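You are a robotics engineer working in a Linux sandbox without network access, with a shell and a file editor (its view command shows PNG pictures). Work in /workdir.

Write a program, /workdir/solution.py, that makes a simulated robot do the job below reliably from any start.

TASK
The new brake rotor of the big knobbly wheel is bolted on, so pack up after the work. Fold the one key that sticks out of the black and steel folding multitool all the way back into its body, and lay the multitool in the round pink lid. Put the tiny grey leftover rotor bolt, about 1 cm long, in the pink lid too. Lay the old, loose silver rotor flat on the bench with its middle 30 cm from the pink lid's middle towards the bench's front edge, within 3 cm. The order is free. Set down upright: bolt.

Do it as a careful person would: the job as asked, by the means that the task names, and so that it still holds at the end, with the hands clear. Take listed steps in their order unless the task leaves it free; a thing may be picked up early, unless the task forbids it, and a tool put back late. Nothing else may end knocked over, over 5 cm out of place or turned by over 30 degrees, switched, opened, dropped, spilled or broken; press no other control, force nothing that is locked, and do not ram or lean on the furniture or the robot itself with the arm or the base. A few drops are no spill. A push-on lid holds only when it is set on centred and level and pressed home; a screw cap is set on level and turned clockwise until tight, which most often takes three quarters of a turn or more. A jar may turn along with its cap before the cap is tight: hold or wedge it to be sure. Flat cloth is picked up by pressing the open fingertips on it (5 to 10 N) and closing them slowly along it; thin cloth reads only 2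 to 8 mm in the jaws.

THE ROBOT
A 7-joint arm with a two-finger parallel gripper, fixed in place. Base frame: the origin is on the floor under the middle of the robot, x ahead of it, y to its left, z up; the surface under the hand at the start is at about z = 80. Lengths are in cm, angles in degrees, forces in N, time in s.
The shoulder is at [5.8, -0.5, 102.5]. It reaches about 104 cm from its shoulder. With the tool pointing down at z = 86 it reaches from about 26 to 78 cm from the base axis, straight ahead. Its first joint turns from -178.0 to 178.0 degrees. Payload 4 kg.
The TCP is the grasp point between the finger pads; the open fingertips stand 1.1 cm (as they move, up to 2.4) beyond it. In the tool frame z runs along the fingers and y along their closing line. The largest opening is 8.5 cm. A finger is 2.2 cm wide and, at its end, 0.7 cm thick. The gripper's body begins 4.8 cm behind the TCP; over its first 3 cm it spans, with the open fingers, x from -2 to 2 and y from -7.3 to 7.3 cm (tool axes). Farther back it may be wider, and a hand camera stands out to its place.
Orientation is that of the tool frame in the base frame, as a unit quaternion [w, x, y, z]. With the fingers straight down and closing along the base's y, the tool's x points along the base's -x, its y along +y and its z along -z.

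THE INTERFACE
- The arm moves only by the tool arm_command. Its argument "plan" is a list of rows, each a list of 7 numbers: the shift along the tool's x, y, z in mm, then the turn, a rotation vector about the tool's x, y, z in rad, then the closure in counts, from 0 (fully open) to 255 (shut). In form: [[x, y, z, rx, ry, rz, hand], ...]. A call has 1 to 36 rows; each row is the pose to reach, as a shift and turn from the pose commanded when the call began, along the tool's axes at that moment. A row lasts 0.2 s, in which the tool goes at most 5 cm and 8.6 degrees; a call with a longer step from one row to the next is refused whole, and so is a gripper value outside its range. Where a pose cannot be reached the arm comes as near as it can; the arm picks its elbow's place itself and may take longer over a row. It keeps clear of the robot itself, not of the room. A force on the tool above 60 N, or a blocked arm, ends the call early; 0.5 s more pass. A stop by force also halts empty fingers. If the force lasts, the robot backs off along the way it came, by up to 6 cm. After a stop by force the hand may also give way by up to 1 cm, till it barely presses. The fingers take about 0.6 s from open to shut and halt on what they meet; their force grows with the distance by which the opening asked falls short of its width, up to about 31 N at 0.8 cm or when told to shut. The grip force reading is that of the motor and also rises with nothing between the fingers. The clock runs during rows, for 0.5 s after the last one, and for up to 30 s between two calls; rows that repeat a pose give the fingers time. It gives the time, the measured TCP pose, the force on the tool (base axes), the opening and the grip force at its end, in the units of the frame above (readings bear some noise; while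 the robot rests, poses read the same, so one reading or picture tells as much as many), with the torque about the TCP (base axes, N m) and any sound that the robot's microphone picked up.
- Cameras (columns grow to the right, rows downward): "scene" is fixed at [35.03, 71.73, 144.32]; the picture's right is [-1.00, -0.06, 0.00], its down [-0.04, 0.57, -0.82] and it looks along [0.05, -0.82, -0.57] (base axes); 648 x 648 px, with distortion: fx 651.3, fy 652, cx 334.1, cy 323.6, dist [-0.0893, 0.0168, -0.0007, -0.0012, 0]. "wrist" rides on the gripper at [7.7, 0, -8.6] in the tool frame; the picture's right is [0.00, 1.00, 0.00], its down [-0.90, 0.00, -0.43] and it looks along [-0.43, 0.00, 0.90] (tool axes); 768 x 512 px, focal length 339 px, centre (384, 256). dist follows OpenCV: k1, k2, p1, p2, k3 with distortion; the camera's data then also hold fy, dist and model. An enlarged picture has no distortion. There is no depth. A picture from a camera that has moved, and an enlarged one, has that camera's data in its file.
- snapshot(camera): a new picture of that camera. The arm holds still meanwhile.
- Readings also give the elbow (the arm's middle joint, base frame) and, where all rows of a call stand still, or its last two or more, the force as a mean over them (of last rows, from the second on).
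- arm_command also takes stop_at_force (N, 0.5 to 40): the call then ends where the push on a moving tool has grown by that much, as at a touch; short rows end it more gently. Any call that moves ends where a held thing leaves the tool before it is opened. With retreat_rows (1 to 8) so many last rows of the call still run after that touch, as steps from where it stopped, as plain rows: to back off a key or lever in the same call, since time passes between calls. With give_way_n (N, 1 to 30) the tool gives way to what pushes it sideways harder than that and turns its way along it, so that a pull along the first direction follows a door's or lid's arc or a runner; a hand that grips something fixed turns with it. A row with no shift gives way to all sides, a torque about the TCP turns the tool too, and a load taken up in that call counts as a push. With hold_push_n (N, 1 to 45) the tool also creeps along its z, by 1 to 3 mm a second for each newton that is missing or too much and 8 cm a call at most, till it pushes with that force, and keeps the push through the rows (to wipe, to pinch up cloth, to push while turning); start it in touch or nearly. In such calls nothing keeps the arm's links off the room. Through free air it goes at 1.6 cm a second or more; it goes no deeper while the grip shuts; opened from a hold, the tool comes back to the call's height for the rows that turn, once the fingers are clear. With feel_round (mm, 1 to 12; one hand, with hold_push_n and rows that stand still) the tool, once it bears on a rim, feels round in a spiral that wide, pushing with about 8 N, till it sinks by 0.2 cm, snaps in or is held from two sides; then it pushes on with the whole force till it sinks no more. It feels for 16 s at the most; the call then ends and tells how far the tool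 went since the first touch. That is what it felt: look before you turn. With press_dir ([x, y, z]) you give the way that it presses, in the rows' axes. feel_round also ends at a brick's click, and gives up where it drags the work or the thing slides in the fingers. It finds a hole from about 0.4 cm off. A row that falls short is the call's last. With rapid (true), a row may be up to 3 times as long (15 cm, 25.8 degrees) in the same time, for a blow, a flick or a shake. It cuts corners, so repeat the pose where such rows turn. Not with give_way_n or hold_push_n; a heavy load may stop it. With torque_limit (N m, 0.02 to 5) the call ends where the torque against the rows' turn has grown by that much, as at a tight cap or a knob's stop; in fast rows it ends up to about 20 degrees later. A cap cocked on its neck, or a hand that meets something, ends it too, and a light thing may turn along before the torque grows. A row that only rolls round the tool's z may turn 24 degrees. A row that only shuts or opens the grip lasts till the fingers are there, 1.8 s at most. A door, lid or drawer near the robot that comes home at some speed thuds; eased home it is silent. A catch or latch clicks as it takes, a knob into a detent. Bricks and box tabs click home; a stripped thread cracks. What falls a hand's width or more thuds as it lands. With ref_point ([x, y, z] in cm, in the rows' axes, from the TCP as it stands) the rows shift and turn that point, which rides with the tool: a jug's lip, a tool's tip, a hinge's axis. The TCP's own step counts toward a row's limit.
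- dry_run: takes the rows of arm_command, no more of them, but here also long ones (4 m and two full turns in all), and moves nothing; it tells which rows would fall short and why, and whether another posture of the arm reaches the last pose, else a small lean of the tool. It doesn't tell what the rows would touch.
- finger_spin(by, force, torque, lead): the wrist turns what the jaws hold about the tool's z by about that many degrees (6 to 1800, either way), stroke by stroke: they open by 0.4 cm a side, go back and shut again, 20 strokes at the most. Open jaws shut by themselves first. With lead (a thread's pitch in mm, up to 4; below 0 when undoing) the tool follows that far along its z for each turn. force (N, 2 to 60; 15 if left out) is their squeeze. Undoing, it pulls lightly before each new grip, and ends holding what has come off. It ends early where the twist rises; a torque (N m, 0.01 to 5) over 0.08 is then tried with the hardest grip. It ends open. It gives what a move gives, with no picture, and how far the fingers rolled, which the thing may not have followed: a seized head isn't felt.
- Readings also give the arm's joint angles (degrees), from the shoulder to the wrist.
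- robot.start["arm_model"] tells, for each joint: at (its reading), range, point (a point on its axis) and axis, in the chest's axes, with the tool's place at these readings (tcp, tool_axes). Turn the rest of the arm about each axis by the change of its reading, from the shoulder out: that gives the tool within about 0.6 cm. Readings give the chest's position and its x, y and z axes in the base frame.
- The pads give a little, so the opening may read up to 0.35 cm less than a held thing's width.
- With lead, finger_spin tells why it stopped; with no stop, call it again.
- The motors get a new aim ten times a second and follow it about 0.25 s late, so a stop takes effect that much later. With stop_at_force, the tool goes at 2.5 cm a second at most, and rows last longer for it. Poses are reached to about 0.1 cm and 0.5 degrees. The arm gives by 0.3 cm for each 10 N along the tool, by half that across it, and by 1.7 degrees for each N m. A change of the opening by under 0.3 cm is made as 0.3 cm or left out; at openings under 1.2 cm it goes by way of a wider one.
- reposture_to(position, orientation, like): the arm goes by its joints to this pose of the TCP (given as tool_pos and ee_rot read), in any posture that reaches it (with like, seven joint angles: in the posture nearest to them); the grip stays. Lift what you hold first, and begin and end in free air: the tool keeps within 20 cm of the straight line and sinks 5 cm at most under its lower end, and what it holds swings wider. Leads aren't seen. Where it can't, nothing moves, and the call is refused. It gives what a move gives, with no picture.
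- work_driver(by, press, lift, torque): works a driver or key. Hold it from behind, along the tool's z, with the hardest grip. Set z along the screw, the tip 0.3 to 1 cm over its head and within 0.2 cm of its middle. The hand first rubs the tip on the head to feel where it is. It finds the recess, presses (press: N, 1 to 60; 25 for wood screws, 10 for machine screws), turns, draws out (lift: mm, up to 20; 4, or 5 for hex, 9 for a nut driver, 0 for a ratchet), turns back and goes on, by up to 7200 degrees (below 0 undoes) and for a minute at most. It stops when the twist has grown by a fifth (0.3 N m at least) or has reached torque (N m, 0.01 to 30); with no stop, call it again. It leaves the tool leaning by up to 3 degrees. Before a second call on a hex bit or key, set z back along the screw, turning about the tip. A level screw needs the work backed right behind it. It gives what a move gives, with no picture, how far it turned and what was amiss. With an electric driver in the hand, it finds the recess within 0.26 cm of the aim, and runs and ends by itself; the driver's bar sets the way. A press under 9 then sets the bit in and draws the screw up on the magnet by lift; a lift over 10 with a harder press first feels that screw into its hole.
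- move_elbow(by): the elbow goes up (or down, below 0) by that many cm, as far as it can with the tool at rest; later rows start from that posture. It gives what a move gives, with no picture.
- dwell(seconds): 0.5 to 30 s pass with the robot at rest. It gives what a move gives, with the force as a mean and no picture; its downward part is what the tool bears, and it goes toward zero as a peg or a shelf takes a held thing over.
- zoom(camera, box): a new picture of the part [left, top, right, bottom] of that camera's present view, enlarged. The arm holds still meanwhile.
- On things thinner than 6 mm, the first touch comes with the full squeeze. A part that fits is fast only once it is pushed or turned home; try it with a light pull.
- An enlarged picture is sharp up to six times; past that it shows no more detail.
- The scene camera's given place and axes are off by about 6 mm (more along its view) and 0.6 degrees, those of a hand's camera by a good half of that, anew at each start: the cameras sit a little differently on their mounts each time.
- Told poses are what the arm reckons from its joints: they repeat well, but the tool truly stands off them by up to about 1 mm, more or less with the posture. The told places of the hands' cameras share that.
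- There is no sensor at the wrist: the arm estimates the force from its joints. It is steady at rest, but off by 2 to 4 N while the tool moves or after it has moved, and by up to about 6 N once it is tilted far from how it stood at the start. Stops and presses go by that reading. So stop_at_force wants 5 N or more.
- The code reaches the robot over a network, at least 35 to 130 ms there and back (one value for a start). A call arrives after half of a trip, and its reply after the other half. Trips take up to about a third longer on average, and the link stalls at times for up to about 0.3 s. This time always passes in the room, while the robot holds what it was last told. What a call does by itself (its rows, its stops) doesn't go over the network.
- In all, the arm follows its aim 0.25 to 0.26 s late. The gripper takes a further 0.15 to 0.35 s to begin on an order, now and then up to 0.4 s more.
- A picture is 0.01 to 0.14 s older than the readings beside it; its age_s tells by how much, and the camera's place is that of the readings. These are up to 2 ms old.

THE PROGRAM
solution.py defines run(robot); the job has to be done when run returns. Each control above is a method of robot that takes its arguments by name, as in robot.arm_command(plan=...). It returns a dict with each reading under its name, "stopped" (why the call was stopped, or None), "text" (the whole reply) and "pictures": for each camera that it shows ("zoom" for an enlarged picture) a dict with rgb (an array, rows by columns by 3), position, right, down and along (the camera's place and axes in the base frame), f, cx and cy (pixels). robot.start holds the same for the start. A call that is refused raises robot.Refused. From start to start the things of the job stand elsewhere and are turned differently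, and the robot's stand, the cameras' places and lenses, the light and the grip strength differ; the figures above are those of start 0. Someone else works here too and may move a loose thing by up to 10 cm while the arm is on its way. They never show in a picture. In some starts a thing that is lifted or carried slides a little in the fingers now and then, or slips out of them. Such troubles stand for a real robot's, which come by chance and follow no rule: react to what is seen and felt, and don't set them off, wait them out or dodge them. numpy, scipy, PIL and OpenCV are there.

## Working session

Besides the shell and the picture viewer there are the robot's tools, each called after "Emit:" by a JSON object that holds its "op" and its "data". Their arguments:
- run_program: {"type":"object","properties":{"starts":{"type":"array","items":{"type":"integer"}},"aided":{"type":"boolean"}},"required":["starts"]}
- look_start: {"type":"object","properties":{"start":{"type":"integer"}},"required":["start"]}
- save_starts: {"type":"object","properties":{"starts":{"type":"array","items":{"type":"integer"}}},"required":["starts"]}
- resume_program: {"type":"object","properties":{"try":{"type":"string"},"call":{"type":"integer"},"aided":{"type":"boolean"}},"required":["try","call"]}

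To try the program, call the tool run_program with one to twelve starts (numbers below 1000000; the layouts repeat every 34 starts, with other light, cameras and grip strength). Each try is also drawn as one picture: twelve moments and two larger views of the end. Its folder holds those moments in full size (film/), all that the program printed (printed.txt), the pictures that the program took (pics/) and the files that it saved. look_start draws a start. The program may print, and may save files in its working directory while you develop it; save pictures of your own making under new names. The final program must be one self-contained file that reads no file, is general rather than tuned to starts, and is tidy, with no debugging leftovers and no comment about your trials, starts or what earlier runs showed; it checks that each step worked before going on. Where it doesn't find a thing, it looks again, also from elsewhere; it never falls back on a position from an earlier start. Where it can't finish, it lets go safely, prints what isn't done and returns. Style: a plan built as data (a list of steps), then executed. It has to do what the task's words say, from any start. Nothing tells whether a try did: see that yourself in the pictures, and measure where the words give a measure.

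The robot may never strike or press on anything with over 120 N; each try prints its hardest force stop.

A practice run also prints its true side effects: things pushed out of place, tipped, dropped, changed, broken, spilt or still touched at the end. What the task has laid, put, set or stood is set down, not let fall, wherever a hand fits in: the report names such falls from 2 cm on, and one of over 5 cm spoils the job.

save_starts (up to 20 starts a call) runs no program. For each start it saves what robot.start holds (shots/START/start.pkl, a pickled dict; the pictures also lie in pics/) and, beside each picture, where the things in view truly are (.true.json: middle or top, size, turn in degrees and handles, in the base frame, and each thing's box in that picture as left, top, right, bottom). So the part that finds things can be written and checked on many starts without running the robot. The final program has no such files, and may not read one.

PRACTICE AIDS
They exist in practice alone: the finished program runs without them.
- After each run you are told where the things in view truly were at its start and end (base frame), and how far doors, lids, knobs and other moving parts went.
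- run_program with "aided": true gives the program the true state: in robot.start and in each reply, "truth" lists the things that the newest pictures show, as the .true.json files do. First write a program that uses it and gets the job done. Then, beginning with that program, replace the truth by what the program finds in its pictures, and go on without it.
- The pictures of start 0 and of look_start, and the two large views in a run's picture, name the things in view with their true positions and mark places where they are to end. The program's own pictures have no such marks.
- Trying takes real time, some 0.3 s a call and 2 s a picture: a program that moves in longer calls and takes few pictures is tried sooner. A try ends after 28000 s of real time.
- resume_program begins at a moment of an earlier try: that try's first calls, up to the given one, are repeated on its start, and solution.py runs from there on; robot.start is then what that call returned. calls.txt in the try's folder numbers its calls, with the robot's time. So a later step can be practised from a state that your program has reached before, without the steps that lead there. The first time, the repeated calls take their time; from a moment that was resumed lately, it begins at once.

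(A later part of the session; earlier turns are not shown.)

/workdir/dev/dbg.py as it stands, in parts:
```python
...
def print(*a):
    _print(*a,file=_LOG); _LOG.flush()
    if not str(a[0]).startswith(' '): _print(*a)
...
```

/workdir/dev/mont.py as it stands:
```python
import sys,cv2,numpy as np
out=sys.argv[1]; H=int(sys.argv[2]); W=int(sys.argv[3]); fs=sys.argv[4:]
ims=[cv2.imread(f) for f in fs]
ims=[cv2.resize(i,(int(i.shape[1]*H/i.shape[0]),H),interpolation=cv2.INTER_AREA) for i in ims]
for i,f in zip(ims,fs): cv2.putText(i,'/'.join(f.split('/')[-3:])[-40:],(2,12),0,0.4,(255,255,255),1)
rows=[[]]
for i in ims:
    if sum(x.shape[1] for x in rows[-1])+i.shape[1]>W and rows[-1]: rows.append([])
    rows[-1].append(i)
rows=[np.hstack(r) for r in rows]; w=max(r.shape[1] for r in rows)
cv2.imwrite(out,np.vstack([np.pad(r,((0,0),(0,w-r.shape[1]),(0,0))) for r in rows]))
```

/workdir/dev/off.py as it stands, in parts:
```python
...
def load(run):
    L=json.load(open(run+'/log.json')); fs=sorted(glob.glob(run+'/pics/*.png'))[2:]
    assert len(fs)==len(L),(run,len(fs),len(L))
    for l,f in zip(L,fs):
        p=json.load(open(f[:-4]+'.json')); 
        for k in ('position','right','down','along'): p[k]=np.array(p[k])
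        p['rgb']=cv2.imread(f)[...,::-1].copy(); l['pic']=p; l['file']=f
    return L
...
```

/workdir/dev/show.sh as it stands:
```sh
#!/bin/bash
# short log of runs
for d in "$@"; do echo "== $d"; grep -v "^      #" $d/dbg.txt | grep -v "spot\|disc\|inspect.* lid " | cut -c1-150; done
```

```bash
cd /workdir; dev/show.sh runs/018_start{0,5}
```

```text
== runs/018_start0
  > look_round #0
  mount [-0.56 -0.16  0.23 -0.22] inward 0.0 edge 28.2
   tool [35.64 -1.56 39.36] 0.43 [0.83 0.23]
  inspect #15 multitool ([35.64, -1.56, 80.0], 399, True, False) err [-0.06 -0.06] lat -0.07 tilt 0 dyaw 0.4 key 152.0
  > take_multitool #15
  took 3.92 gf 31
  > carry #21
  touch -0.01
   tool [ 53.65  -2.94 162.68] 0.42 [0.16 0.9 ]
  inspect #33 multitool ([53.65, -2.94, 80.0], 163, True, False) err [-0.05 -0.04] lat -0.06 tilt 0 dyaw 0.7 key 152.0
   key 153 0.49 True
  > swing_key #35
  took 0.44 gf 27
   tool [ 53.66  -2.94 162.79] 0.42 [0.15 0.9 ]
  inspect #48 multitool ([53.66, -2.94, 80.0], 163, True, False) err [-0.04 -0.04] lat -0.05 tilt 0 dyaw -0.2 key 104.3
   key 105 0.19 True
  > swing_key #50
  took 0.44 gf 28
   tool [ 53.72  -2.99 162.82] 0.43 [0.55 0.87]
  inspect #62 multitool ([53.72, -2.99, 80.0], 163, False, False) err [-0.08 -0.09] lat -0.11 tilt 0 dyaw 0.8 key 57.7
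   key 56 0.24 True
  > press_key #64
  touch -0.04
   tool [ 53.35  -2.68 163.  ] 0.43 [0.94 0.91]
  inspect #74 multitool ([53.35, -2.68, 80.0], 163, False, False) err [-0.05 -0.08] lat -0.09 tilt 0 dyaw 0.0 key -0.0
   tool [ 53.37  -2.67 163.04] 0.43 [0.93 0.9 ]
  inspect #78 multitool ([53.37, -2.67, 80.0], 163, False, False) err [-0.03 -0.07] lat -0.08 tilt 0 dyaw 0.0 key -0.0
  > take_multitool #78
  took 3.92 gf 30
  > carry #86
  touch -0.04
   tool [ 77.73 -31.46 141.47] 0.4 [0.84 0.84]
  inspect #99 multitool ([77.73, -31.46, 80.2], 141, False, False) err [-0.07 -0.06] lat -0.09 tilt 0 dyaw -0.5 key -0.0
   standing [ 42.89 -32.25  80.  ] [0.64 0.79 0.73]
  inspect #104 bolt ([42.89, -32.25, 80.0], 0, False, False) err [-0.11 -0.05] lat -0.12 tilt 0
Working on 'the bolt stands in the lid': the fingers missed it and read 0.0 cm.
  > let_go #108
   standing [ 42.29 -26.94  80.  ] [0.28 0.12 0.  ]
   lying [ 42.91 -27.74 132.31] 0.07
  inspect #118 bolt None 
  > look_round #118
  mount [-0.56 -0.16  0.23 -0.22] inward 0.0 edge 28.2
   standing [62.11 11.37 80.  ] [0.13 0.35 0.01]
   lying [ 62.45  11.   181.93] 0.17
  inspect #135 bolt None 
   standing [ 49.25 -37.33  80.  ] [0.28 0.34 0.03]
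   lying [ 49.81 -38.43 318.39] 0.16
  inspect #138 bolt None 
   standing [61.55 11.16 80.  ] [0.16 0.35 0.  ]
   lying [ 60.77  10.57 184.13] 0.2
  inspect #141 bolt ([60.77, 10.57, 80.0], 184, False, True) err [11.37 48.47] lat 49.08 tilt 74
Working on 'the bolt stands in the lid': the bolt lies on its side.
  > let_go #141
  inspect #146 rotor ([64.92, 14.97, 80.0], 0, False, False) err [-0.08 -0.03] lat -0.03 tilt 0
  touch 0.02
  inspect #161 rotor ([46.61, -32.85, 80.0], 0, False, False) err [-0.09 -0.05] lat -0.10 tilt 0
   tool [ 77.76 -31.43 141.62] 0.4 [0.82 0.84]
  inspect #163 multitool ([77.76, -31.43, 80.2], 142, False, False) err [-0.04 -0.03] lat -0.04 tilt 0 dyaw -0.4 key -0.0
   tool [ 77.73 -31.41 141.48] 0.4 [0.83 0.84]
  inspect #167 multitool ([77.73, -31.41, 80.2], 141, False, False) err [-0.07 -0.01] lat -0.05 tilt 0 dyaw -0.5 key -0.0
  inspect #171 bolt None 
  > look_round #171
  mount [-0.56 -0.16  0.25 -0.22] inward 0.0 edge 28.2
   standing [ 51.4  -32.07  80.  ] [0.17 0.35 0.02]
   lying [ 51.59 -32.67 126.06] 0.22
  inspect #186 bolt ([51.59, -32.67, 80.0], 126, False, True) err [2.09 7.93] lat 6.66 tilt 74
Working on 'the bolt stands in the lid': the bolt lies on its side.
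  > let_go #186
  inspect #191 rotor ([46.61, -32.85, 80.0], 0, False, False) err [-0.09 -0.05] lat -0.10 tilt 0
Not done: the bolt stands in the lid.
time 327 calls 193
== runs/018_start5
  > look_round #0
  mount [ 0.37  0.09  0.39 -0.22] inward 45.1 edge 28.2
   tool [ 44.66  16.35 157.98] 0.48 [1.   0.22]
  inspect #15 multitool ([44.66, 16.35, 80.0], 338, True, False) err [-0.04  0.05] lat 0.05 tilt 0 dyaw 1.0 key 152.0
  > take_multitool #15
  took 3.91 gf 33
  > carry #19
  touch -0.03
   tool [48.   23.88 15.14] 0.49 [0.11 1.  ]
  inspect #31 multitool ([48.0, 23.88, 80.0], 195, True, False) err [-0.    0.08] lat 0.07 tilt 0 dyaw 0.1 key 152.0
   key 151 0.53 True
  > swing_key #33
  took 0.44 gf 30
   tool [47.95 23.95 15.46] 0.5 [0.08 1.  ]
  inspect #46 multitool ([47.95, 23.95, 80.0], 195, True, False) err [-0.05  0.05] lat 0.06 tilt 0 dyaw 0.5 key 104.4
   key 104 0.22 True
  > swing_key #48
  took 0.44 gf 30
   tool [48.12 24.04 14.61] 0.51 [0.48 1.  ]
  inspect #59 multitool ([48.12, 24.04, 80.0], 195, True, False) err [0.02 0.04] lat 0.03 tilt 0 dyaw 0.6 key 57.8
   key 58 0.27 True
  > press_key #61
  touch 0.01
   tool [47.65 24.18 15.08] 0.51 [1. 1.]
  inspect #72 multitool ([47.65, 24.18, 80.0], 195, False, False) err [-0.05 -0.02] lat -0.01 tilt 0 dyaw 0.1 key -0.0
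   tool [47.67 24.22 15.08] 0.52 [1. 1.]
  inspect #76 multitool ([47.67, 24.22, 80.0], 195, False, False) err [-0.03  0.02] lat 0.03 tilt 0 dyaw 0.1 key -0.0
  > take_multitool #76
  took 3.88 gf 33
  > carry #83
  touch -0.01
   tool [73.34 36.47 13.93] 0.51 [0.96 0.99]
  inspect #96 multitool ([73.34, 36.47, 80.2], 194, False, False) err [ 0.04 -0.03] lat -0.03 tilt 0 dyaw -0.1 key -0.0
   standing [52.65 12.69 80.  ] [0.68 0.95 0.91]
  inspect #101 bolt ([52.65, 12.69, 80.0], 0, False, False) err [-0.05 -0.01] lat -0.01 tilt 0
  took 0.91 gf 21
  > carry #106
Working on 'the bolt stands in the lid': it slipped out of the fingers.
  > let_go #108
   standing [54.68 16.79 80.  ] [0.25 0.4  0.  ]
   lying [ 54.73  16.51 192.38] 0.19
  inspect #118 bolt None 
  > look_round #118
  mount [ 0.36  0.09  0.41 -0.27] inward 45.1 edge 28.2
   standing [54.65 16.81 80.  ] [0.24 0.39 0.01]
   lying [ 54.72  16.51 192.45] 0.19
  inspect #133 bolt None 
   standing [76.25 35.5  80.2 ] [0.38 0.89 0.04]
   lying [ 76.96  35.4  192.27] 0.21
  inspect #136 bolt ([76.96, 35.4, 80.2], 192, False, True) err [21.96 18.9 ] lat 13.79 tilt 74
Working on 'the bolt stands in the lid': the bolt lies on its side.
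  > let_go #136
  inspect #141 rotor ([31.79, 60.1, 80.0], 0, False, False) err [-0.01  0.  ] lat 0.01 tilt 0
  touch 0.01
  inspect #157 rotor ([52.6, 13.38, 80.0], 0, False, False) err [-0.1  -0.02] lat -0.02 tilt 0
   tool [73.39 36.49 14.16] 0.5 [0.95 0.98]
  inspect #159 multitool ([73.39, 36.49, 80.2], 194, False, False) err [ 0.09 -0.01] lat -0.03 tilt 0 dyaw 0.2 key -0.0
   tool [73.33 36.5  13.87] 0.51 [0.96 0.99]
  inspect #163 multitool ([73.33, 36.5, 80.2], 194, False, False) err [ 0.03 -0.  ] lat -0.01 tilt 0 dyaw -0.1 key -0.0
   standing [76.26 35.5  80.2 ] [0.35 0.91 0.32]
   lying [ 76.93  35.41 192.62] 0.22
  inspect #168 bolt ([76.93, 35.41, 80.2], 193, False, True) err [16.53 24.71] lat 20.92 tilt 74
Working on 'the bolt stands in the lid': the bolt lies on its side.
  > let_go #168
  inspect #173 rotor ([52.62, 13.39, 80.0], 0, False, False) err [-0.08 -0.01] lat -0.01 tilt 0
Not done: the bolt stands in the lid.
time 296 calls 175
```

```bash
cd /workdir; for s in 0 5 22 8; do echo == $s; grep -n -B8 -A22 -m1 "inspect.* bolt" runs/018_start$s/dbg.txt | cut -c1-190 | tail -26; done
```

```text
== 0
136-      #102 t173 arm rows9  p[42.32, -31.39, 92.61] F[0.4, 0.0, -2.5] op8.52 gf0 
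137-   spot bolt [([42.9, -32.3], 0.71), ([42.9, -27.9], 0.26), ([39.0, -27.0], 0.24)]
138-   standing [ 42.89 -32.25  80.  ] [0.64 0.79 0.73]
139:  inspect #104 bolt ([42.89, -32.25, 80.0], 0, False, False) err [-0.11 -0.05] lat -0.12 tilt 0
140-      #105 t174 arm rows2  p[42.53, -31.72, 87.72] F[0.7, -1.0, -0.4] op8.52 gf0 
141-      #106 t176 arm rows2  p[42.53, -31.75, 87.71] F[0.9, -1.1, -1.0] op2.44 gf0 
142-      #107 t179 arm rows10 12 p[42.55, -31.72, 82.83] F[1.2, -0.5, -0.3] op2.44 gf0 
143-      #108 t182 arm rows9  p[42.56, -31.73, 82.85] F[1.1, -0.6, -0.2] op0.00 gf24 
144-Working on 'the bolt stands in the lid': the fingers missed it and read 0.0 cm.
145-  > let_go #108
146-      #109 t184 arm rows5  p[42.56, -31.73, 82.85] F[1.1, -0.5, -0.3] op1.28 gf0 
147-      #110 t187 arm rows10  p[42.56, -31.67, 91.99] F[2.1, -1.0, -1.4] op1.28 gf0 
148-      #111 t189 arm rows9  p[70.34, -27.72, 102.49] F[-0.2, -1.1, -1.2] op1.28 gf0 
149-      #112 t191 arm rows2  p[70.34, -27.7, 102.53] F[0.4, -0.5, -1.6] op8.52 gf0 
150-   spot lid [([76.6, -33.8], 0.89), ([65.8, -56.6], 0.8)]
151-   disc lid [ 76.57 -32.87] 0.68
152-  inspect #113 lid ([76.57, -32.87, 80.0], 0, False, False) err [-0.03 -0.07] lat -0.07 tilt None
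153-      #114 t194 arm rows9  p[42.33, -31.3, 92.35] F[0.9, -1.7, -1.2] op8.52 gf0 
154-   spot bolt [([49.3, -37.8], 0.55), ([42.9, -27.9], 0.26), ([39.0, -27.0], 0.23)]
155-      #116 t196 arm rows2  p[42.14, -26.99, 92.29] F[1.2, -1.4, -0.3] op8.52 gf0 
156-   spot bolt [([31.9, -28.4], 0.31), ([42.9, -27.6], 0.29), ([39.0, -26.8], 0.22)]
157-   standing [ 42.29 -26.94  80.  ] [0.28 0.12 0.  ]
158-   lying [ 42.91 -27.74 132.31] 0.07
159-  inspect #118 bolt None 
160-  > look_round #118
161-      #119 t198 arm rows7  p[42.19, -27.02, 111.06] F[0.6, -1.2, -1.4] op8.52 gf0 
== 5
133-      #99 t165 arm rows8  p[51.43, 12.82, 92.45] F[-0.8, 2.2, 1.3] op8.51 gf0 
134-   spot bolt [([52.9, 12.8], 0.68), ([46.6, 14.3], 0.32), ([49.5, 16.1], 0.25)]
135-   standing [52.65 12.69 80.  ] [0.68 0.95 0.91]
136:  inspect #101 bolt ([52.65, 12.69, 80.0], 0, False, False) err [-0.05 -0.01] lat -0.01 tilt 0
137-      #102 t166 arm rows2  p[52.1, 12.6, 87.78] F[-1.0, 0.8, 2.1] op8.51 gf0 
138-      #103 t168 arm rows2  p[52.11, 12.63, 87.8] F[-2.0, 1.6, 0.8] op2.43 gf0 
139-      #104 t170 arm rows10 12 p[52.05, 12.77, 82.83] F[-1.1, -0.1, 3.0] op2.43 gf0 
140-      #105 t171 arm rows1  p[52.07, 12.68, 82.84] F[-1.6, -0.2, 1.6] op2.43 gf0 
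141-      #106 t174 arm rows9  p[52.08, 12.67, 82.84] F[-1.6, -0.2, 1.7] op0.91 gf21 
142-  took 0.91 gf 21
143-  > carry #106
144-      #107 t175 arm rows7  p[52.1, 12.63, 85.24] F[-0.4, 2.0, 1.6] op0.91 gf21 
145-      #108 t177 arm rows12  p[62.13, 19.57, 85.23] F[-1.1, 0.8, 0.6] op0.00 gf27 stopped in row 6: the held thing left the tool; the commanded pose is 
146-Working on 'the bolt stands in the lid': it slipped out of the fingers.
147-  > let_go #108
148-      #109 t179 arm rows5  p[62.15, 19.57, 85.24] F[-2.1, 1.0, 0.8] op1.23 gf0 
149-      #110 t181 arm rows7  p[62.13, 19.57, 91.99] F[-0.1, 1.9, 1.3] op1.23 gf0 
150-      #111 t183 arm rows5  p[65.79, 32.9, 102.5] F[-1.5, 0.7, 2.0] op1.23 gf0 
151-      #112 t185 arm rows2  p[65.77, 32.89, 102.58] F[-1.4, 1.1, 1.6] op8.51 gf0 
152-   spot lid [([82.5, 9.7], 0.94), ([74.4, 34.0], 0.89)]
153-   disc lid [73.79 34.58] 0.7
154-  inspect #113 lid ([73.79, 34.58, 80.0], 0, False, False) err [-0.01 -0.02] lat -0.01 tilt None
155-      #114 t187 arm rows8  p[51.65, 12.61, 92.27] F[0.2, 2.8, 3.5] op8.51 gf0 
156-   spot bolt [([55.0, 16.5], 0.58), ([46.7, 14.3], 0.33), ([49.5, 16.2], 0.27)]
157-      #116 t189 arm rows2  p[53.79, 16.34, 92.3] F[-1.8, 0.0, 3.0] op8.51 gf0 
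158-   spot bolt [([55.0, 16.5], 0.54), ([49.6, 16.4], 0.28), ([53.5, 22.4], 0.24)]
== 22
141-      #107 t178 arm rows9  p[39.14, 13.74, 92.32] F[3.2, 0.1, -2.7] op8.53 gf0 
142-   spot bolt [([40.6, 14.2], 0.66), ([42.9, 17.6], 0.32), ([35.5, 9.4], 0.27)]
143-   standing [40.56 14.26 80.  ] [0.69 0.82 0.74]
144:  inspect #109 bolt ([40.56, 14.26, 80.0], 0, False, False) err [0.16 0.06] lat 0.03 tilt 0
145-      #110 t181 arm rows7  p[40.11, 14.61, 87.88] F[-0.2, 0.3, -2.3] op8.53 gf0 
146-      #111 t183 arm rows2  p[40.1, 14.57, 87.84] F[-0.3, 0.3, -1.8] op2.45 gf0 
147-      #112 t185 arm rows11 12 p[40.05, 14.64, 82.8] F[1.0, -0.4, -1.2] op2.45 gf0 
148-      #113 t189 arm rows9  p[40.05, 14.62, 82.8] F[0.9, -0.5, -1.1] op0.00 gf34 
149-Working on 'the bolt stands in the lid': the fingers missed it and read 0.0 cm.
150-  > let_go #113
151-      #114 t191 arm rows5  p[40.05, 14.62, 82.8] F[1.0, -0.5, -1.1] op1.25 gf0 
152-      #115 t194 arm rows10  p[40.1, 14.64, 91.98] F[0.3, -0.9, -1.7] op1.25 gf0 
153-      #116 t196 arm rows9  p[62.72, 35.92, 102.49] F[0.4, -0.5, -1.5] op1.25 gf0 
154-      #117 t198 arm rows2  p[62.72, 35.92, 102.49] F[0.4, -0.6, -1.6] op8.53 gf0 
155-   spot lid [([79.3, 13.3], 0.93), ([71.2, 37.6], 0.89)]
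156-   disc lid [70.62 38.26] 0.58
157-  inspect #118 lid ([70.62, 38.26, 80.0], 0, False, False) err [0.22 0.06] lat -0.01 tilt None
158-      #119 t201 arm rows9  p[39.4, 14.08, 92.33] F[2.7, 0.3, -2.6] op8.53 gf0 
159-   spot bolt [([46.0, 16.6], 0.41), ([42.9, 17.7], 0.32), ([35.6, 9.4], 0.28)]
160-      #121 t202 arm rows2  p[41.87, 17.61, 92.33] F[1.0, -1.7, -2.6] op8.53 gf0 
161-   spot bolt [([46.0, 16.6], 0.42), ([43.0, 17.9], 0.32), ([39.7, 15.7], 0.23)]
162-   standing [42.34 17.66 80.  ] [0.24 0.24 0.  ]
163-   lying [ 43.1   17.85 179.39] 0.07
164-  inspect #123 bolt None 
165-  > look_round #123
166-      #124 t205 arm rows7  p[41.76, 17.57, 111.04] F[1.9, -0.2, -4.1] op8.53 gf0 
== 8
207-      #151 t257 arm rows11  p[32.9, -33.33, 92.43] F[-1.1, 2.2, 1.1] op8.51 gf0 
208-   spot bolt [([33.6, -34.8], 0.5), ([41.1, -23.9], 0.21), ([43.0, -38.1], 0.15)]
209-   standing [ 33.59 -34.67  80.  ] [0.71 0.81 0.75]
210:  inspect #153 bolt ([33.59, -34.67, 80.0], 0, False, False) err [-0.01 -0.07] lat -0.03 tilt 0
211-      #154 t258 arm rows2  p[33.41, -34.2, 87.84] F[-0.5, 3.7, 1.0] op8.51 gf0 
212-      #155 t260 arm rows2  p[33.43, -34.19, 87.83] F[-1.3, 4.2, 3.0] op2.44 gf0 
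213-      #156 t263 arm rows11 12 p[33.34, -34.12, 82.83] F[-1.1, 2.3, 1.5] op2.44 gf0 
214-      #157 t270 arm rows9  p[33.35, -34.09, 82.81] F[-0.5, 0.6, 1.2] op0.92 gf20 
215-  took 0.92 gf 20
216-  > carry #157
217-      #158 t272 arm rows7  p[33.32, -34.09, 85.23] F[0.0, 0.4, 0.3] op0.92 gf21 
218-      #159 t276 arm rows17  p[68.62, -30.77, 85.24] F[0.4, 2.6, 1.6] op0.92 gf21 
219-      #160 t278 arm rows6 9 p[68.64, -30.83, 83.76] F[0.0, 1.9, 1.9] op0.92 gf21 
220-      #161 t284 arm rows25 9.0 p[68.65, -30.87, 82.99] F[-1.6, 3.6, 7.3] op0.92 gf21 
221-      #162 t285 arm rows1  p[68.65, -30.87, 82.99] F[0.2, 2.8, 2.5] op0.92 gf20 
222-  touch -0.02
223-      #163 t288 arm rows9  p[68.64, -30.85, 82.96] F[0.3, 2.9, 1.7] op2.32 gf0 
224-      #164 t289 arm rows6  p[68.63, -30.86, 84.47] F[0.1, 1.7, -0.4] op2.32 gf0 
225-      #165 t291 arm rows5  p[68.56, -30.94, 91.52] F[1.1, 1.7, 1.0] op2.32 gf0 
226-      #166 t292 arm rows4  p[65.19, -22.89, 102.48] F[-0.3, 1.2, -0.8] op2.32 gf0 
227-      #167 t294 arm rows2  p[65.21, -22.99, 102.52] F[1.6, 1.2, -0.8] op8.51 gf0 
228-   spot lid [([71.7, -28.6], 0.89), ([61.2, -51.4], 0.81)]
229-   disc lid [ 71.68 -27.89] 0.72
230-  inspect #168 lid ([71.68, -27.89, 80.0], 0, False, False) err [ 0.08 -0.09] lat -0.02 tilt None
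231-      #169 t296 arm rows4  p[68.3, -30.47, 92.42] F[-0.6, 2.4, -0.7] op8.51 gf0 
232-   spot bolt [([69.2, -31.5], 0.73), ([71.8, -23.3], 0.44), ([68.0, -40.3], 0.43)]
```

```bash
cd /workdir; grep -B14 -A3 "slipped" runs/018_start8/dbg.txt | cut -c1-190; cat runs/018_start22/printed.txt; cat dev/e3.py
```

```text
      #14 t32 arm rows16  p[50.41, -24.22, 93.05] F[-0.9, 3.2, 0.1] op8.51 gf0 
   spot multitool [([48.6, -20.7], 0.58)]
   tool [ 48.53 -20.92  45.59] 0.41 [0.23 0.8 ]
  inspect #15 multitool ([48.53, -20.92, 80.0], 226, True, False) err [ 0.03 -0.02] lat -0.00 tilt 0 dyaw 0.6 key 152.0
  > take_multitool #15
      #16 t36 arm rows14  p[48.53, -20.95, 87.41] F[-1.9, 1.7, 0.7] op8.51 gf0 
      #17 t38 arm rows2  p[48.53, -21.05, 87.41] F[-0.9, 2.8, 0.9] op5.59 gf0 
      #18 t40 arm rows10 12 p[48.5, -20.87, 82.4] F[-2.5, 2.4, -0.2] op5.59 gf0 
      #19 t41 arm rows1  p[48.51, -20.93, 82.5] F[-0.3, 3.8, 0.5] op5.59 gf0 
      #20 t42 arm rows1  p[48.52, -20.94, 82.39] F[-0.1, 3.3, 0.0] op5.59 gf0 
      #21 t44 arm rows4  p[48.51, -20.88, 82.41] F[-0.9, 1.8, 0.3] op3.91 gf20 
  took 3.91 gf 20
  > carry #21
      #22 t46 arm rows7  p[48.55, -20.88, 84.6] F[-0.8, 3.6, -1.9] op2.48 gf0 stopped in row 7: the held thing left the tool; the commanded pose is 
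Working on 'the key is folded into the multitool': it slipped out of the fingers.
  > let_go #22
      #23 t47 arm rows5  p[48.57, -20.89, 84.62] F[-0.7, 3.6, -2.0] op3.75 gf0 
      #24 t49 arm rows8  p[48.51, -20.86, 91.98] F[-1.4, 0.8, -0.2] op3.75 gf0 
      #25 t53 arm rows14  p[51.37, -23.37, 93.0] F[0.2, 3.0, 0.3] op3.75 gf0 
      #26 t54 arm rows2  p[51.37, -23.36, 92.99] F[0.1, 3.0, 0.4] op8.51 gf0 
   spot multitool [([48.8, -20.6], 0.57)]
   tool [ 48.65 -20.92  45.23] 0.41 [0.22 0.81]
  inspect #27 multitool ([48.65, -20.92, 80.0], 225, True, False) err [ 0.15 -0.12] lat 0.01 tilt 0 dyaw 0.2 key 152.0
  > take_multitool #27
      #28 t58 arm rows14  p[48.59, -20.91, 87.41] F[-2.6, -0.1, 1.4] op8.51 gf0 
      #29 t59 arm rows2  p[48.59, -20.91, 87.42] F[-2.6, -0.2, 1.3] op5.63 gf0 
      #30 t62 arm rows10 12 p[48.67, -20.91, 82.44] F[-0.4, 1.9, 2.8] op5.63 gf0 
      #31 t69 arm rows4  p[48.67, -20.91, 82.44] F[-0.4, 1.5, 2.5] op3.89 gf20 
  took 3.89 gf 20
  > carry #31
      #32 t71 arm rows7  p[48.71, -20.93, 84.87] F[-0.1, 2.9, 0.1] op2.76 gf1 stopped in row 7: the held thing left the tool; the commanded pose is 
Working on 'the key is folded into the multitool': it slipped out of the fingers.
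  > let_go #32
      #33 t73 arm rows5  p[48.7, -20.93, 84.86] F[-0.2, 2.7, 0.1] op4.05 gf0 
      #34 t75 arm rows8  p[48.76, -20.92, 92.06] F[0.5, 2.3, -1.0] op4.05 gf0 
Working on 'the bolt stands in the lid': the fingers missed it and read 0.0 cm.
Working on 'the bolt stands in the lid': the bolt lies on its side.
Working on 'the bolt stands in the lid': the bolt lies on its side.
Not done: the bolt stands in the lid.
time 306 calls 179
def run(robot):
    a=Arm(robot); T=truth(robot.start); sc=robot.start['pictures']['scene']
    b=np.array(T['spare bolt']['centre']); lid=np.array(T['pink lid']['top']); ro=np.array(T['slotted brake rotor']['centre'])
    B=('spare bolt',)
    # touch heights
    spot=np.array([45,30,80.])
    for w in (0,2.5,6.3,8.5):
        a.hand=cnt(w); a.go(spot+[0,0,ext(w)+3],frame(20)); a.grip(cnt(w)); a.go(spot+[0,0,ext(w)+0.5])
        a.go(spot+[0,0,ext(w)-0.8],step=0.05,stop_at_force=5); st(a,'touch %.1f ext %.2f'%(w,ext(w)),()); r=a.take(robot.dwell(seconds=0.5)); st(a,'  dwell',())
        if w==0: print(a.last['text'])
        a.go(a.p+[0,0,3])
    H=20; L=25; R=frame(H,L)
    tip=b.copy(); tip[2]=80.95
    tcp=tip-R[:,2]*(2.4-0.45)-R[:,0]*0.25
    a.hand=cnt(2.4)
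    a.go(tcp+[0,0,6],R); robot.snapshot(camera='wrist'); a.go(tcp+[0,0,1.5]); a.go(tcp,step=0.5); st(a,'at',B)
    w=robot.snapshot(camera='wrist')['pictures']['wrist']; zoomat(robot,'wrist',w,b,60)
    a.take(robot.arm_command(plan=[[0,0,0,0,0,0,int(c)] for c in np.linspace(cnt(2.2),255,8)]+[[0,0,0,0,0,0,255]])); a.hand=255; st(a,'grip',B)
    zoomat(robot,'wrist',w,b,60); zoomat(robot,'scene',sc,b,54)
    a.go(a.p+[0,0,3],step=1); st(a,'lift',B)
    goal=lid+[0,0,0]; goal[:2]+=[-2,-4]; d=goal-[b[0],b[1],80]
    a.go(tcp+d+[0,0,3],R); st(a,'over',B); a.show()
    robot.snapshot(camera='wrist')
    a.go(tcp+d+[0,0,0.4],step=1); st(a,'near',B)
    a.go(tcp+d+[0,0,-0.5],step=0.03,stop_at_force=5); st(a,'touch',B)
    a.take(robot.dwell(seconds=0.5)); st(a,'dwell',B)
    a.go(a.p+[0,0,0.1],step=0.05); st(a,'ease',B)
    a.take(robot.arm_command(plan=[[0,0,0,0,0,0,int(c)] for c in np.linspace(230,cnt(2.4),8)])); a.hand=cnt(2.4); st(a,'open',B)
    w=robot.snapshot(camera='wrist')['pictures']['wrist']; zoomat(robot,'wrist',w,goal,60)
    a.go(a.p+[0,0,5],step=1); st(a,'up',B)
    # rotor
    B=('slotted brake rotor',)
    a.go([50,40,95],frame(20)); a.hand=cnt(7.6)
    rad=np.degrees(np.arctan2(ro[1],ro[0]-5.8)); H=rad-90
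    c=ro-hv(rad)*4.65
    a.go([c[0],c[1],90],frame(H)); st(a,'above',B); a.show()
    robot.snapshot(camera='wrist')
    a.go([c[0],c[1],80+ext(7.6)+0.5]); a.go([c[0],c[1],80+ext(7.6)-0.5],step=0.05,stop_at_force=5); st(a,'touch',B)
    robot.snapshot(camera='wrist')
    a.go(a.p+[0,0,0.1+ext(6.6)-ext(7.6)]); a.grip(cnt(6.7)); st(a,'pre',B)
    a.go(a.p+[0,0,0.08]); a.grip(cnt(5.3)); st(a,'grip',B)
    robot.snapshot(camera='wrist')
    a.go(a.p+[0,0,2],step=0.5); st(a,'lift',B)
    robot.snapshot(camera='wrist'); zoomat(robot,'scene',sc,ro,70)
    goal=lid-30*hv(45); goal[2]=80.1
    a.go(a.p+goal-ro,step=3); st(a,'carry',B)
    robot.snapshot(camera='wrist')
    a.go(a.p+[0,0,-2.5],step=0.1,stop_at_force=5); st(a,'down',B)
    a.grip(cnt(7.3)); st(a,'open',B); a.go(a.p+[0,0,10]); st(a,'up',B)
```

```bash
cd /workdir; ls runs/018_start0/pics runs/018_start5/pics runs/018_start22/pics | grep zoom | grep png | tr '\n' ' '; echo; python3 dev/mont.py tmp/m.png 256 384 runs/018_start0/pics/{104,138,141}_zoom.png runs/018_start5/pics/{101,118,136}_zoom.png runs/018_start22/pics/{109,123}_zoom.png; grep -h "spare bolt" -r shots/*/pics/*.true.json | head -1 | cut -c1-50; python3 - <<'E'
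import json
L=json.load(open('/workdir/runs/018_start5/log.json'))
for e in L:
    if e['n'] in(101,118): print(e['truth'].get('spare bolt'))
E
dev/show.sh runs/018_start22 | tail -32
```

```text
128_zoom.png 144_zoom.png 163_zoom.png 167_zoom.png 170_zoom.png 219_zoom.png 135_zoom.png 151_zoom.png 168_zoom.png 171_zoom.png 205_zoom.png 124_zoom.png 143_zoom.png 160_zoom.png 163_zoom.png 199_zoom.png 
{"time_s": 0.0, "things": [{"name": "star key", "c
{'name': 'spare bolt', 'centre': [52.7, 12.7, 80.5], 'size': [0.9, 0.9, 1.1], 'yaw': -150.0, 'tilt': 0, 'foot_top_z': [80.0, 81.1]}
{'name': 'spare bolt', 'centre': [55.0, 16.5, 80.3], 'size': [0.9, 0.9, 1.1], 'yaw': -116.0, 'tilt': 74, 'foot_top_z': [79.6, 81.1]}
   standing [40.56 14.26 80.  ] [0.69 0.82 0.74]
  inspect #109 bolt ([40.56, 14.26, 80.0], 0, False, False) err [0.16 0.06] lat 0.03 tilt 0
Working on 'the bolt stands in the lid': the fingers missed it and read 0.0 cm.
  > let_go #113
   standing [42.34 17.66 80.  ] [0.24 0.24 0.  ]
   lying [ 43.1   17.85 179.39] 0.07
  inspect #123 bolt None 
  > look_round #123
  mount [-0.14 -0.04 -0.32  0.06] inward 45.0 edge 28.0
   standing [45.46 16.78 80.  ] [0.25 0.39 0.  ]
   lying [46.53 16.67 16.74] 0.19
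  inspect #138 bolt None 
   standing [73.13 40.17 80.2 ] [0.33 0.71 0.01]
   lying [ 73.54  39.31 197.44] 0.2
  inspect #141 bolt ([73.54, 39.31, 80.2], 197, False, True) err [27.84 22.81] lat 14.80 tilt 74
Working on 'the bolt stands in the lid': the bolt lies on its side.
  > let_go #141
  inspect #146 rotor ([28.32, 63.76, 80.0], 0, False, False) err [0.02 0.06] lat 0.02 tilt 0
  touch 0.07
  inspect #161 rotor ([49.72, 17.29, 80.0], 0, False, False) err [ 0.12 -0.01] lat -0.02 tilt 0
   tool [69.88 40.19 17.39] 0.44 [0.87 0.89]
  inspect #163 multitool ([69.88, 40.19, 80.2], 197, False, False) err [0.18 0.19] lat 0.13 tilt 0 dyaw -0.6 key -0.0
   tool [69.91 40.13 17.22] 0.45 [0.86 0.9 ]
  inspect #167 multitool ([69.91, 40.13, 80.2], 197, False, False) err [0.21 0.13] lat 0.07 tilt 0 dyaw -0.8 key -0.0
   standing [73.15 40.12 80.2 ] [0.32 0.7  0.  ]
   lying [ 73.56  39.25 197.36] 0.2
  inspect #172 bolt ([73.56, 39.25, 80.2], 197, False, True) err [28.26 29.05] lat 20.51 tilt 74
Working on 'the bolt stands in the lid': the bolt lies on its side.
  > let_go #172
  inspect #177 rotor ([49.75, 17.28, 80.0], 0, False, False) err [ 0.15 -0.02] lat -0.04 tilt 0
Not done: the bolt stands in the lid.
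time 306 calls 179[ WARN:0@0.016] global loadsave.cpp:275 findDecoder imread_('runs/018_start0/pics/104_zoom.png'): can't open/read file: check file path/integrity
[ WARN:0@0.016] global loadsave.cpp:275 findDecoder imread_('runs/018_start0/pics/138_zoom.png'): can't open/read file: check file path/integrity
[ WARN:0@0.016] global loadsave.cpp:275 findDecoder imread_('runs/018_start0/pics/141_zoom.png'): can't open/read file: check file path/integrity
[ WARN:0@0.016] global loadsave.cpp:275 findDecoder imread_('runs/018_start5/pics/101_zoom.png'): can't open/read file: check file path/integrity
[ WARN:0@0.016] global loadsave.cpp:275 findDecoder imread_('runs/018_start5/pics/118_zoom.png'): can't open/read file: check file path/integrity
[ WARN:0@0.016] global loadsave.cpp:275 findDecoder imread_('runs/018_start5/pics/136_zoom.png'): can't open/read file: check file path/integrity
[ WARN:0@0.016] global loadsave.cpp:275 findDecoder imread_('runs/018_start22/pics/109_zoom.png'): can't open/read file: check file path/integrity
[ WARN:0@0.016] global loadsave.cpp:275 findDecoder imread_('runs/018_start22/pics/123_zoom.png'): can't open/read file: check file path/integrity
Traceback (most recent call last):
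  File "/workdir/dev/mont.py", line 4, in <module>
    ims=[cv2.resize(i,(int(i.shape[1]*H/i.shape[0]),H),interpolation=cv2.INTER_AREA) for i in ims]
                           ^^^^^^^
AttributeError: 'NoneType' object has no attribute 'shape'
```

View /workdir/tmp/m.png

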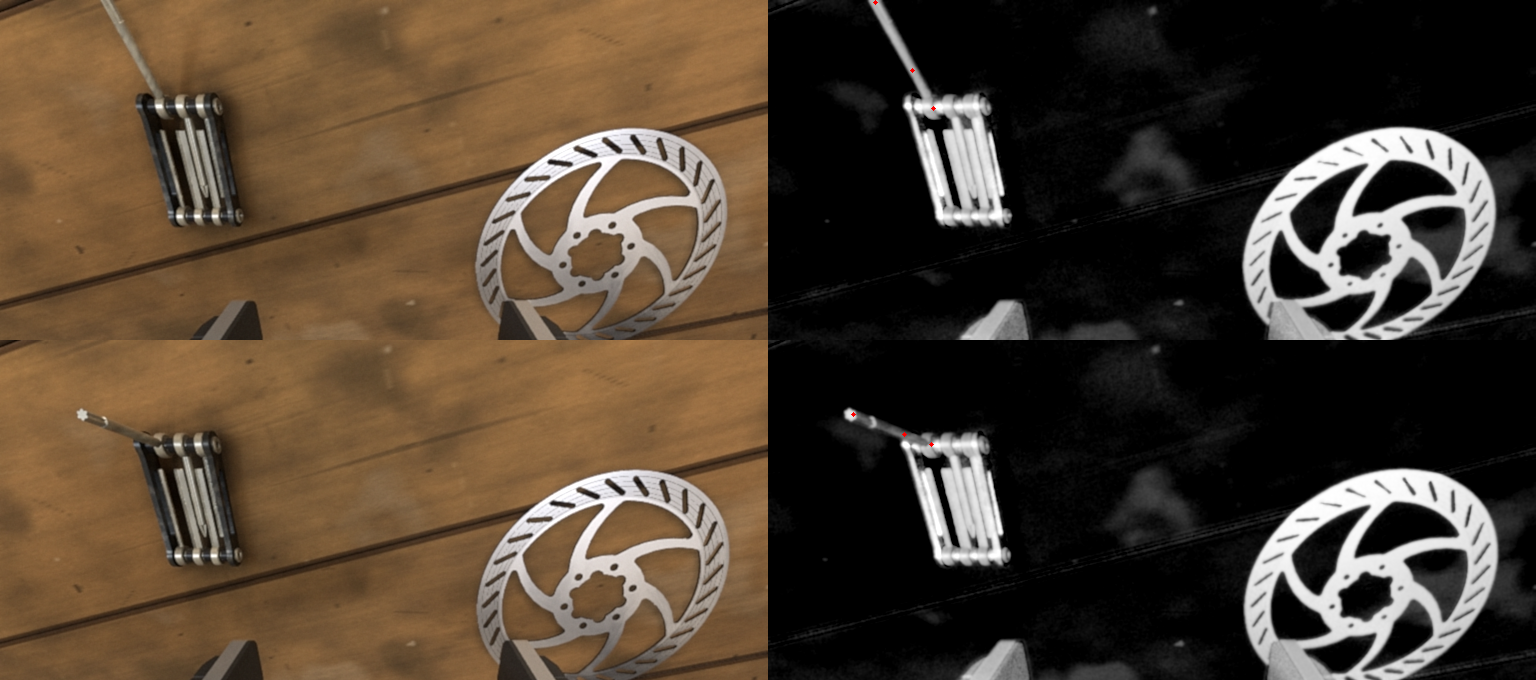

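View /workdir/runs/018_start22/film.png

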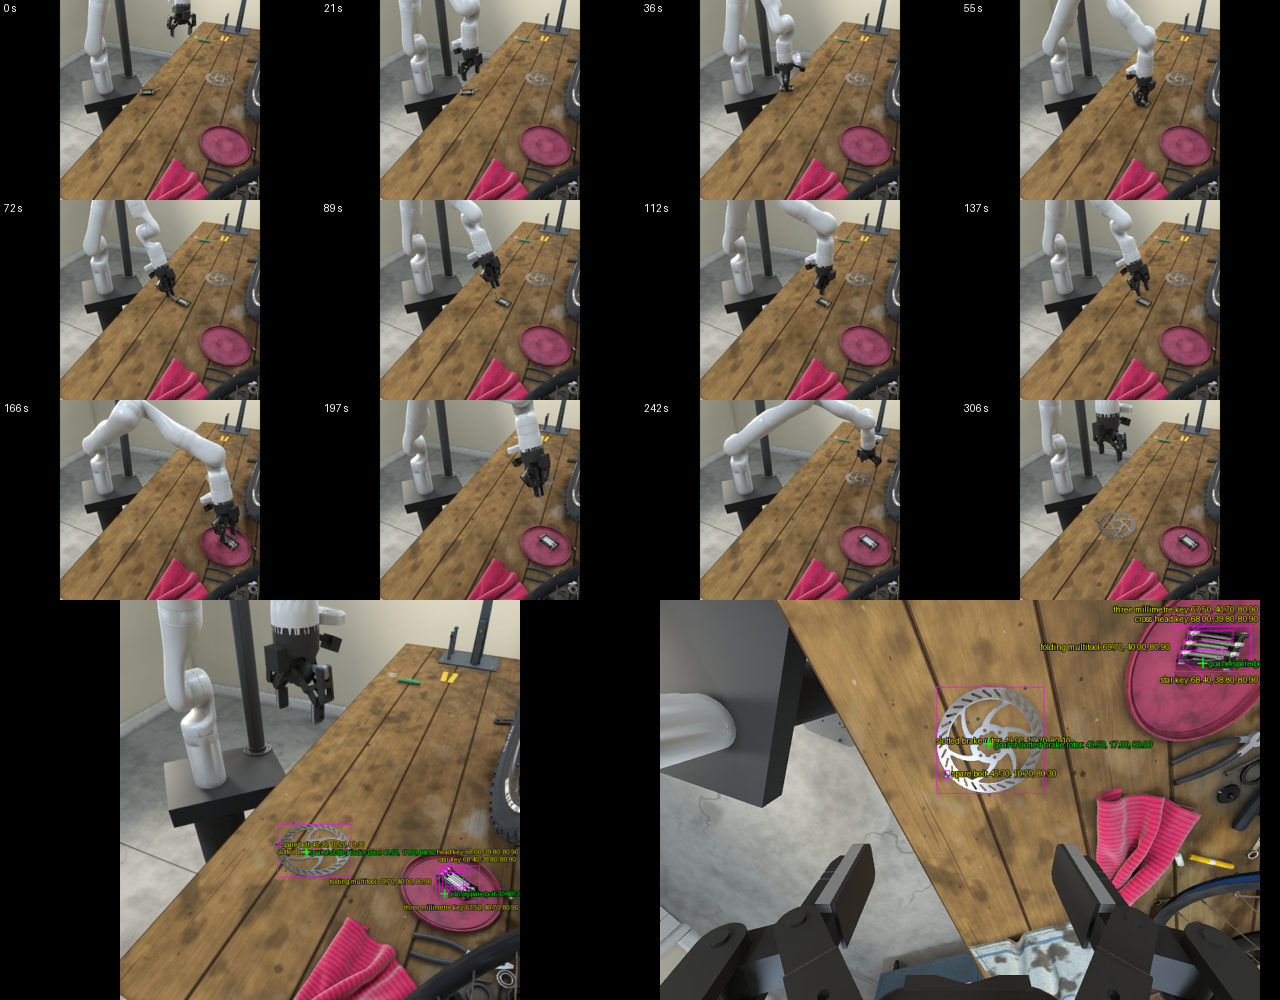

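```bash
cd /workdir; python3 - <<'E'
import json,glob
names={}
for x in glob.glob('shots/*/pics/*.true.json'):
    T={t['name']:t for t in json.load(open(x))['things']}
    for n,t in T.items(): names.setdefault(n,(x,{k:t[k] for k in t if k!='box'},T.get('pink lid',{}).get('top')))
for n,v in names.items():
    if 'key' not in n: print(v)
E
cat dev/off.py; grep -n "inspect.* lid" runs/018_start22/dbg.txt; grep -A16 "carry #9\|carry #8" runs/018_start22/dbg.txt | cut -c1-150; ls runs/018_start22/pics | grep wrist.png | tr '\n' ' '
```

```text
('shots/3/pics/000_wrist.true.json', {'name': 'folding multitool', 'centre': [40.8, 43.2, 80.7], 'size': [7.6, 3.9, 1.4], 'yaw': 115.0, 'tilt': 0, 'foot_top_z': [80.0, 81.4]}, [77.3, 38.1, 80.2])
('shots/3/pics/000_wrist.true.json', {'name': 'pink lid', 'top': [77.3, 38.1, 80.2], 'size': [12.0, 12.0], 'yaw': -45.0}, [77.3, 38.1, 80.2])
('shots/3/pics/000_wrist.true.json', {'name': 'spare bolt', 'centre': [46.0, 22.6, 80.5], 'size': [0.9, 0.9, 1.1], 'yaw': -64.0, 'tilt': 0, 'foot_top_z': [80.0, 81.1]}, [77.3, 38.1, 80.2])
('shots/3/pics/000_wrist.true.json', {'name': 'slotted brake rotor', 'centre': [35.3, 63.7, 80.1], 'size': [16.0, 16.0, 0.2], 'yaw': -45.0, 'tilt': 0, 'foot_top_z': [80.0, 80.2]}, [77.3, 38.1, 80.2])
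('shots/3/pics/000_wrist.true.json', {'name': 'front bench boards', 'top': [31.8, 38.9, 80.0], 'size': [124.0, 28.0], 'yaw': -45.0}, [77.3, 38.1, 80.2])
('shots/23/pics/000_wrist.true.json', {'name': 'pink rag', 'centre': [59.6, -51.9, 81.4], 'corners': [[71.0, -45.3, 80.5], [56.2, -37.2, 80.7], [51.5, -60.5, 80.6], [57.7, -66.2, 80.6]], 'top_z': 84.8, 'own_corners': [[59.9, -36.9, 80.3], [57.5, -61.9, 80.3], [57.7, -66.2, 80.6], [71.0, -45.3, 80.5]], 'lies_open': 0.38}, [71.6, -22.8, 80.2])
('shots/23/pics/000_wrist.true.json', {'name': 'pink tub lid', 'centre': [71.6, -22.8, 80.6], 'size': [19.5, 19.5, 1.2], 'yaw': -90.0, 'tilt': 0, 'foot_top_z': [80.0, 81.2]}, [71.6, -22.8, 80.2])
('shots/33/pics/000_wrist.true.json', {'name': 'combination pliers', 'centre': [86.1, 28.6, 80.5], 'size': [17.0, 3.9, 1.3], 'yaw': -128.0, 'tilt': 0, 'foot_top_z': [79.9, 81.1]}, [73.8, 34.5, 80.2])
('shots/33/pics/000_wrist.true.json', {'name': 'pliers handle', 'centre': [87.1, 27.1, 80.5], 'moves': 'turns', 'axis': [0.0, 0.0, 1.0], 'pivot': [88.7, 30.8, 80.5], 'now': 0.0, 'shut_open': [0.0, 32.0]}, [73.8, 34.5, 80.2])
('shots/21/pics/000_wrist.true.json', {'name': 'rotor bolt', 'centre': [84.1, 5.9, 119.1], 'size': [0.9, 0.9, 1.1], 'yaw': -88.0, 'tilt': 75, 'foot_top_z': [118.5, 119.7]}, [71.6, -27.8, 80.2])
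('shots/21/pics/000_wrist.true.json', {'name': 'wavy brake rotor', 'centre': [83.4, 4.8, 117.3], 'size': [16.0, 16.0, 0.2], 'yaw': -88.0, 'tilt': 75, 'foot_top_z': [109.5, 125.0]}, [71.6, -27.8, 80.2])
('shots/21/pics/000_wrist.true.json', {'name': 'mountain bike wheel', 'centre': [86.3, 4.9, 116.5], 'size': [74.6, 74.6, 9.4], 'yaw': -88.0, 'tilt': 75, 'foot_top_z': [79.2, 153.7]}, [71.6, -27.8, 80.2])
('shots/6/pics/000_wrist.true.json', {'name': 'cable adjuster', 'centre': [79.2, 43.8, 80.4], 'size': [3.0, 0.9, 0.9], 'yaw': 177.0, 'tilt': 5, 'foot_top_z': [79.9, 80.9]}, [73.8, 34.5, 80.2])
import json,glob,os,sys,numpy as np,cv2
from itertools import combinations
def load(run):
    L=json.load(open(run+'/log.json')); fs=sorted(glob.glob(run+'/pics/*.png'))[2:]
    assert len(fs)==len(L),(run,len(fs),len(L))
    for l,f in zip(L,fs):
        p=json.load(open(f[:-4]+'.json')); 
        for k in ('position','right','down','along'): p[k]=np.array(p[k])
        p['rgb']=cv2.imread(f)[...,::-1].copy(); l['pic']=p; l['file']=f
    return L
from scipy.ndimage import map_coordinates
from scipy.optimize import minimize
np.set_printoptions(precision=3,suppress=True,linewidth=170)
from itertools import product
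103:  inspect #81 lid ([70.45, 38.16, 80.0], 0, False, False) err [0.15 0.06] lat 0.02 tilt None
132:  inspect #102 lid ([70.63, 38.24, 80.0], 0, False, False) err [0.23 0.04] lat -0.03 tilt None
140:  inspect #106 lid ([70.61, 38.2, 80.0], 0, False, False) err [0.21 0.  ] lat -0.05 tilt None
157:  inspect #118 lid ([70.62, 38.26, 80.0], 0, False, False) err [0.22 0.06] lat -0.01 tilt None
194:  inspect #144 lid ([70.62, 38.27, 80.0], 0, False, False) err [0.22 0.07] lat 0.00 tilt None
214:  inspect #159 lid ([70.71, 38.23, 80.0], 0, False, False) err [0.31 0.03] lat -0.05 tilt None
226:  inspect #165 lid ([70.67, 38.22, 80.0], 0, False, False) err [0.27 0.02] lat -0.06 tilt None
234:  inspect #169 lid ([70.61, 38.3, 80.0], 0, False, False) err [0.21 0.1 ] lat 0.03 tilt None
246:  inspect #175 lid ([70.6, 38.22, 80.0], 0, False, False) err [0.2  0.02] lat -0.03 tilt None
  > carry #91
      #92 t147 arm rows7  p[39.68, 33.86, 85.08] F[1.7, -1.0, -6.4] op3.88 gf40 
      #93 t150 arm rows13  p[68.91, 39.75, 85.1] F[1.1, -2.5, -2.5] op3.88 gf40 
      #94 t152 arm rows6 9 p[68.89, 39.78, 83.52] F[-0.1, -1.0, -1.1] op3.88 gf40 
      #95 t157 arm rows24 9.0 p[68.93, 39.84, 83.24] F[0.3, -1.1, 0.6] op3.88 gf40 stopped in row 22: the force on the tool changed by as much as was 
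      #96 t161 arm rows18 9.0 p[68.9, 39.78, 83.25] F[0.8, -0.1, 0.0] op3.88 gf41 stopped in row 17: the force on the tool changed by as much as was a
  touch 0.44
      #97 t164 arm rows9  p[68.89, 39.75, 83.18] F[1.3, 0.8, -1.1] op5.20 gf0 
      #98 t166 arm rows6  p[68.83, 39.73, 84.75] F[1.6, 0.8, -3.0] op5.20 gf0 
      #99 t168 arm rows5  p[68.91, 39.73, 91.67] F[1.1, 0.8, -4.5] op5.20 gf0 
      #100 t169 arm rows4  p[62.53, 35.92, 102.56] F[1.1, 1.1, -1.2] op5.20 gf0 
      #101 t171 arm rows2  p[62.54, 35.93, 102.54] F[0.7, 0.1, -0.7] op8.53 gf0 
   spot lid [([79.4, 13.3], 0.93), ([71.3, 37.6], 0.89)]
   disc lid [70.63 38.24] 0.59
  inspect #102 lid ([70.63, 38.24, 80.0], 0, False, False) err [0.23 0.04] lat -0.03 tilt None
      #103 t173 arm rows3  p[68.31, 39.51, 93.81] F[3.5, -1.3, -2.3] op8.53 gf0 
   spot multitool [([69.9, 40.1], 0.77), ([59.7, 52.4], 0.38), ([83.4, 32.3], 0.21)]
000_wrist.png 003_wrist.png 005_wrist.png 008_wrist.png 010_wrist.png 012_wrist.png 015_wrist.png 018_wrist.png 044_wrist.png 046_wrist.png 064_wrist.png 066_wrist.png 084_wrist.png 086_wrist.png 100_wrist.png 102_wrist.png 104_wrist.png 127_wrist.png 129_wrist.png 132_wrist.png 134_wrist.png 146_wrist.png 148_wrist.png 150_wrist.png 156_wrist.png 158_wrist.png 160_wrist.png 162_wrist.png 164_wrist.png 167_wrist.png 170_wrist.png 174_wrist.png 176_wrist.png 191_wrist.png 193_wrist.png 195_wrist.png 197_wrist.png 200_wrist.png 202_wrist.png 204_wrist.png 208_wrist.png 210_wrist.png 
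```

```bash
cd /workdir; python3 - <<'E'
import cv2,numpy as np
r='runs/018_start22/pics/'
ims=[cv2.resize(cv2.imread(r+f'{n}_wrist.png')[0:260,190:580],None,fx=2,fy=2,interpolation=cv2.INTER_CUBIC) for n in ('102','127','146','208')]
cv2.imwrite('tmp/m.png',np.vstack([np.hstack(ims[:2]),np.hstack(ims[2:])]))
E
```

```text
(no output)
```

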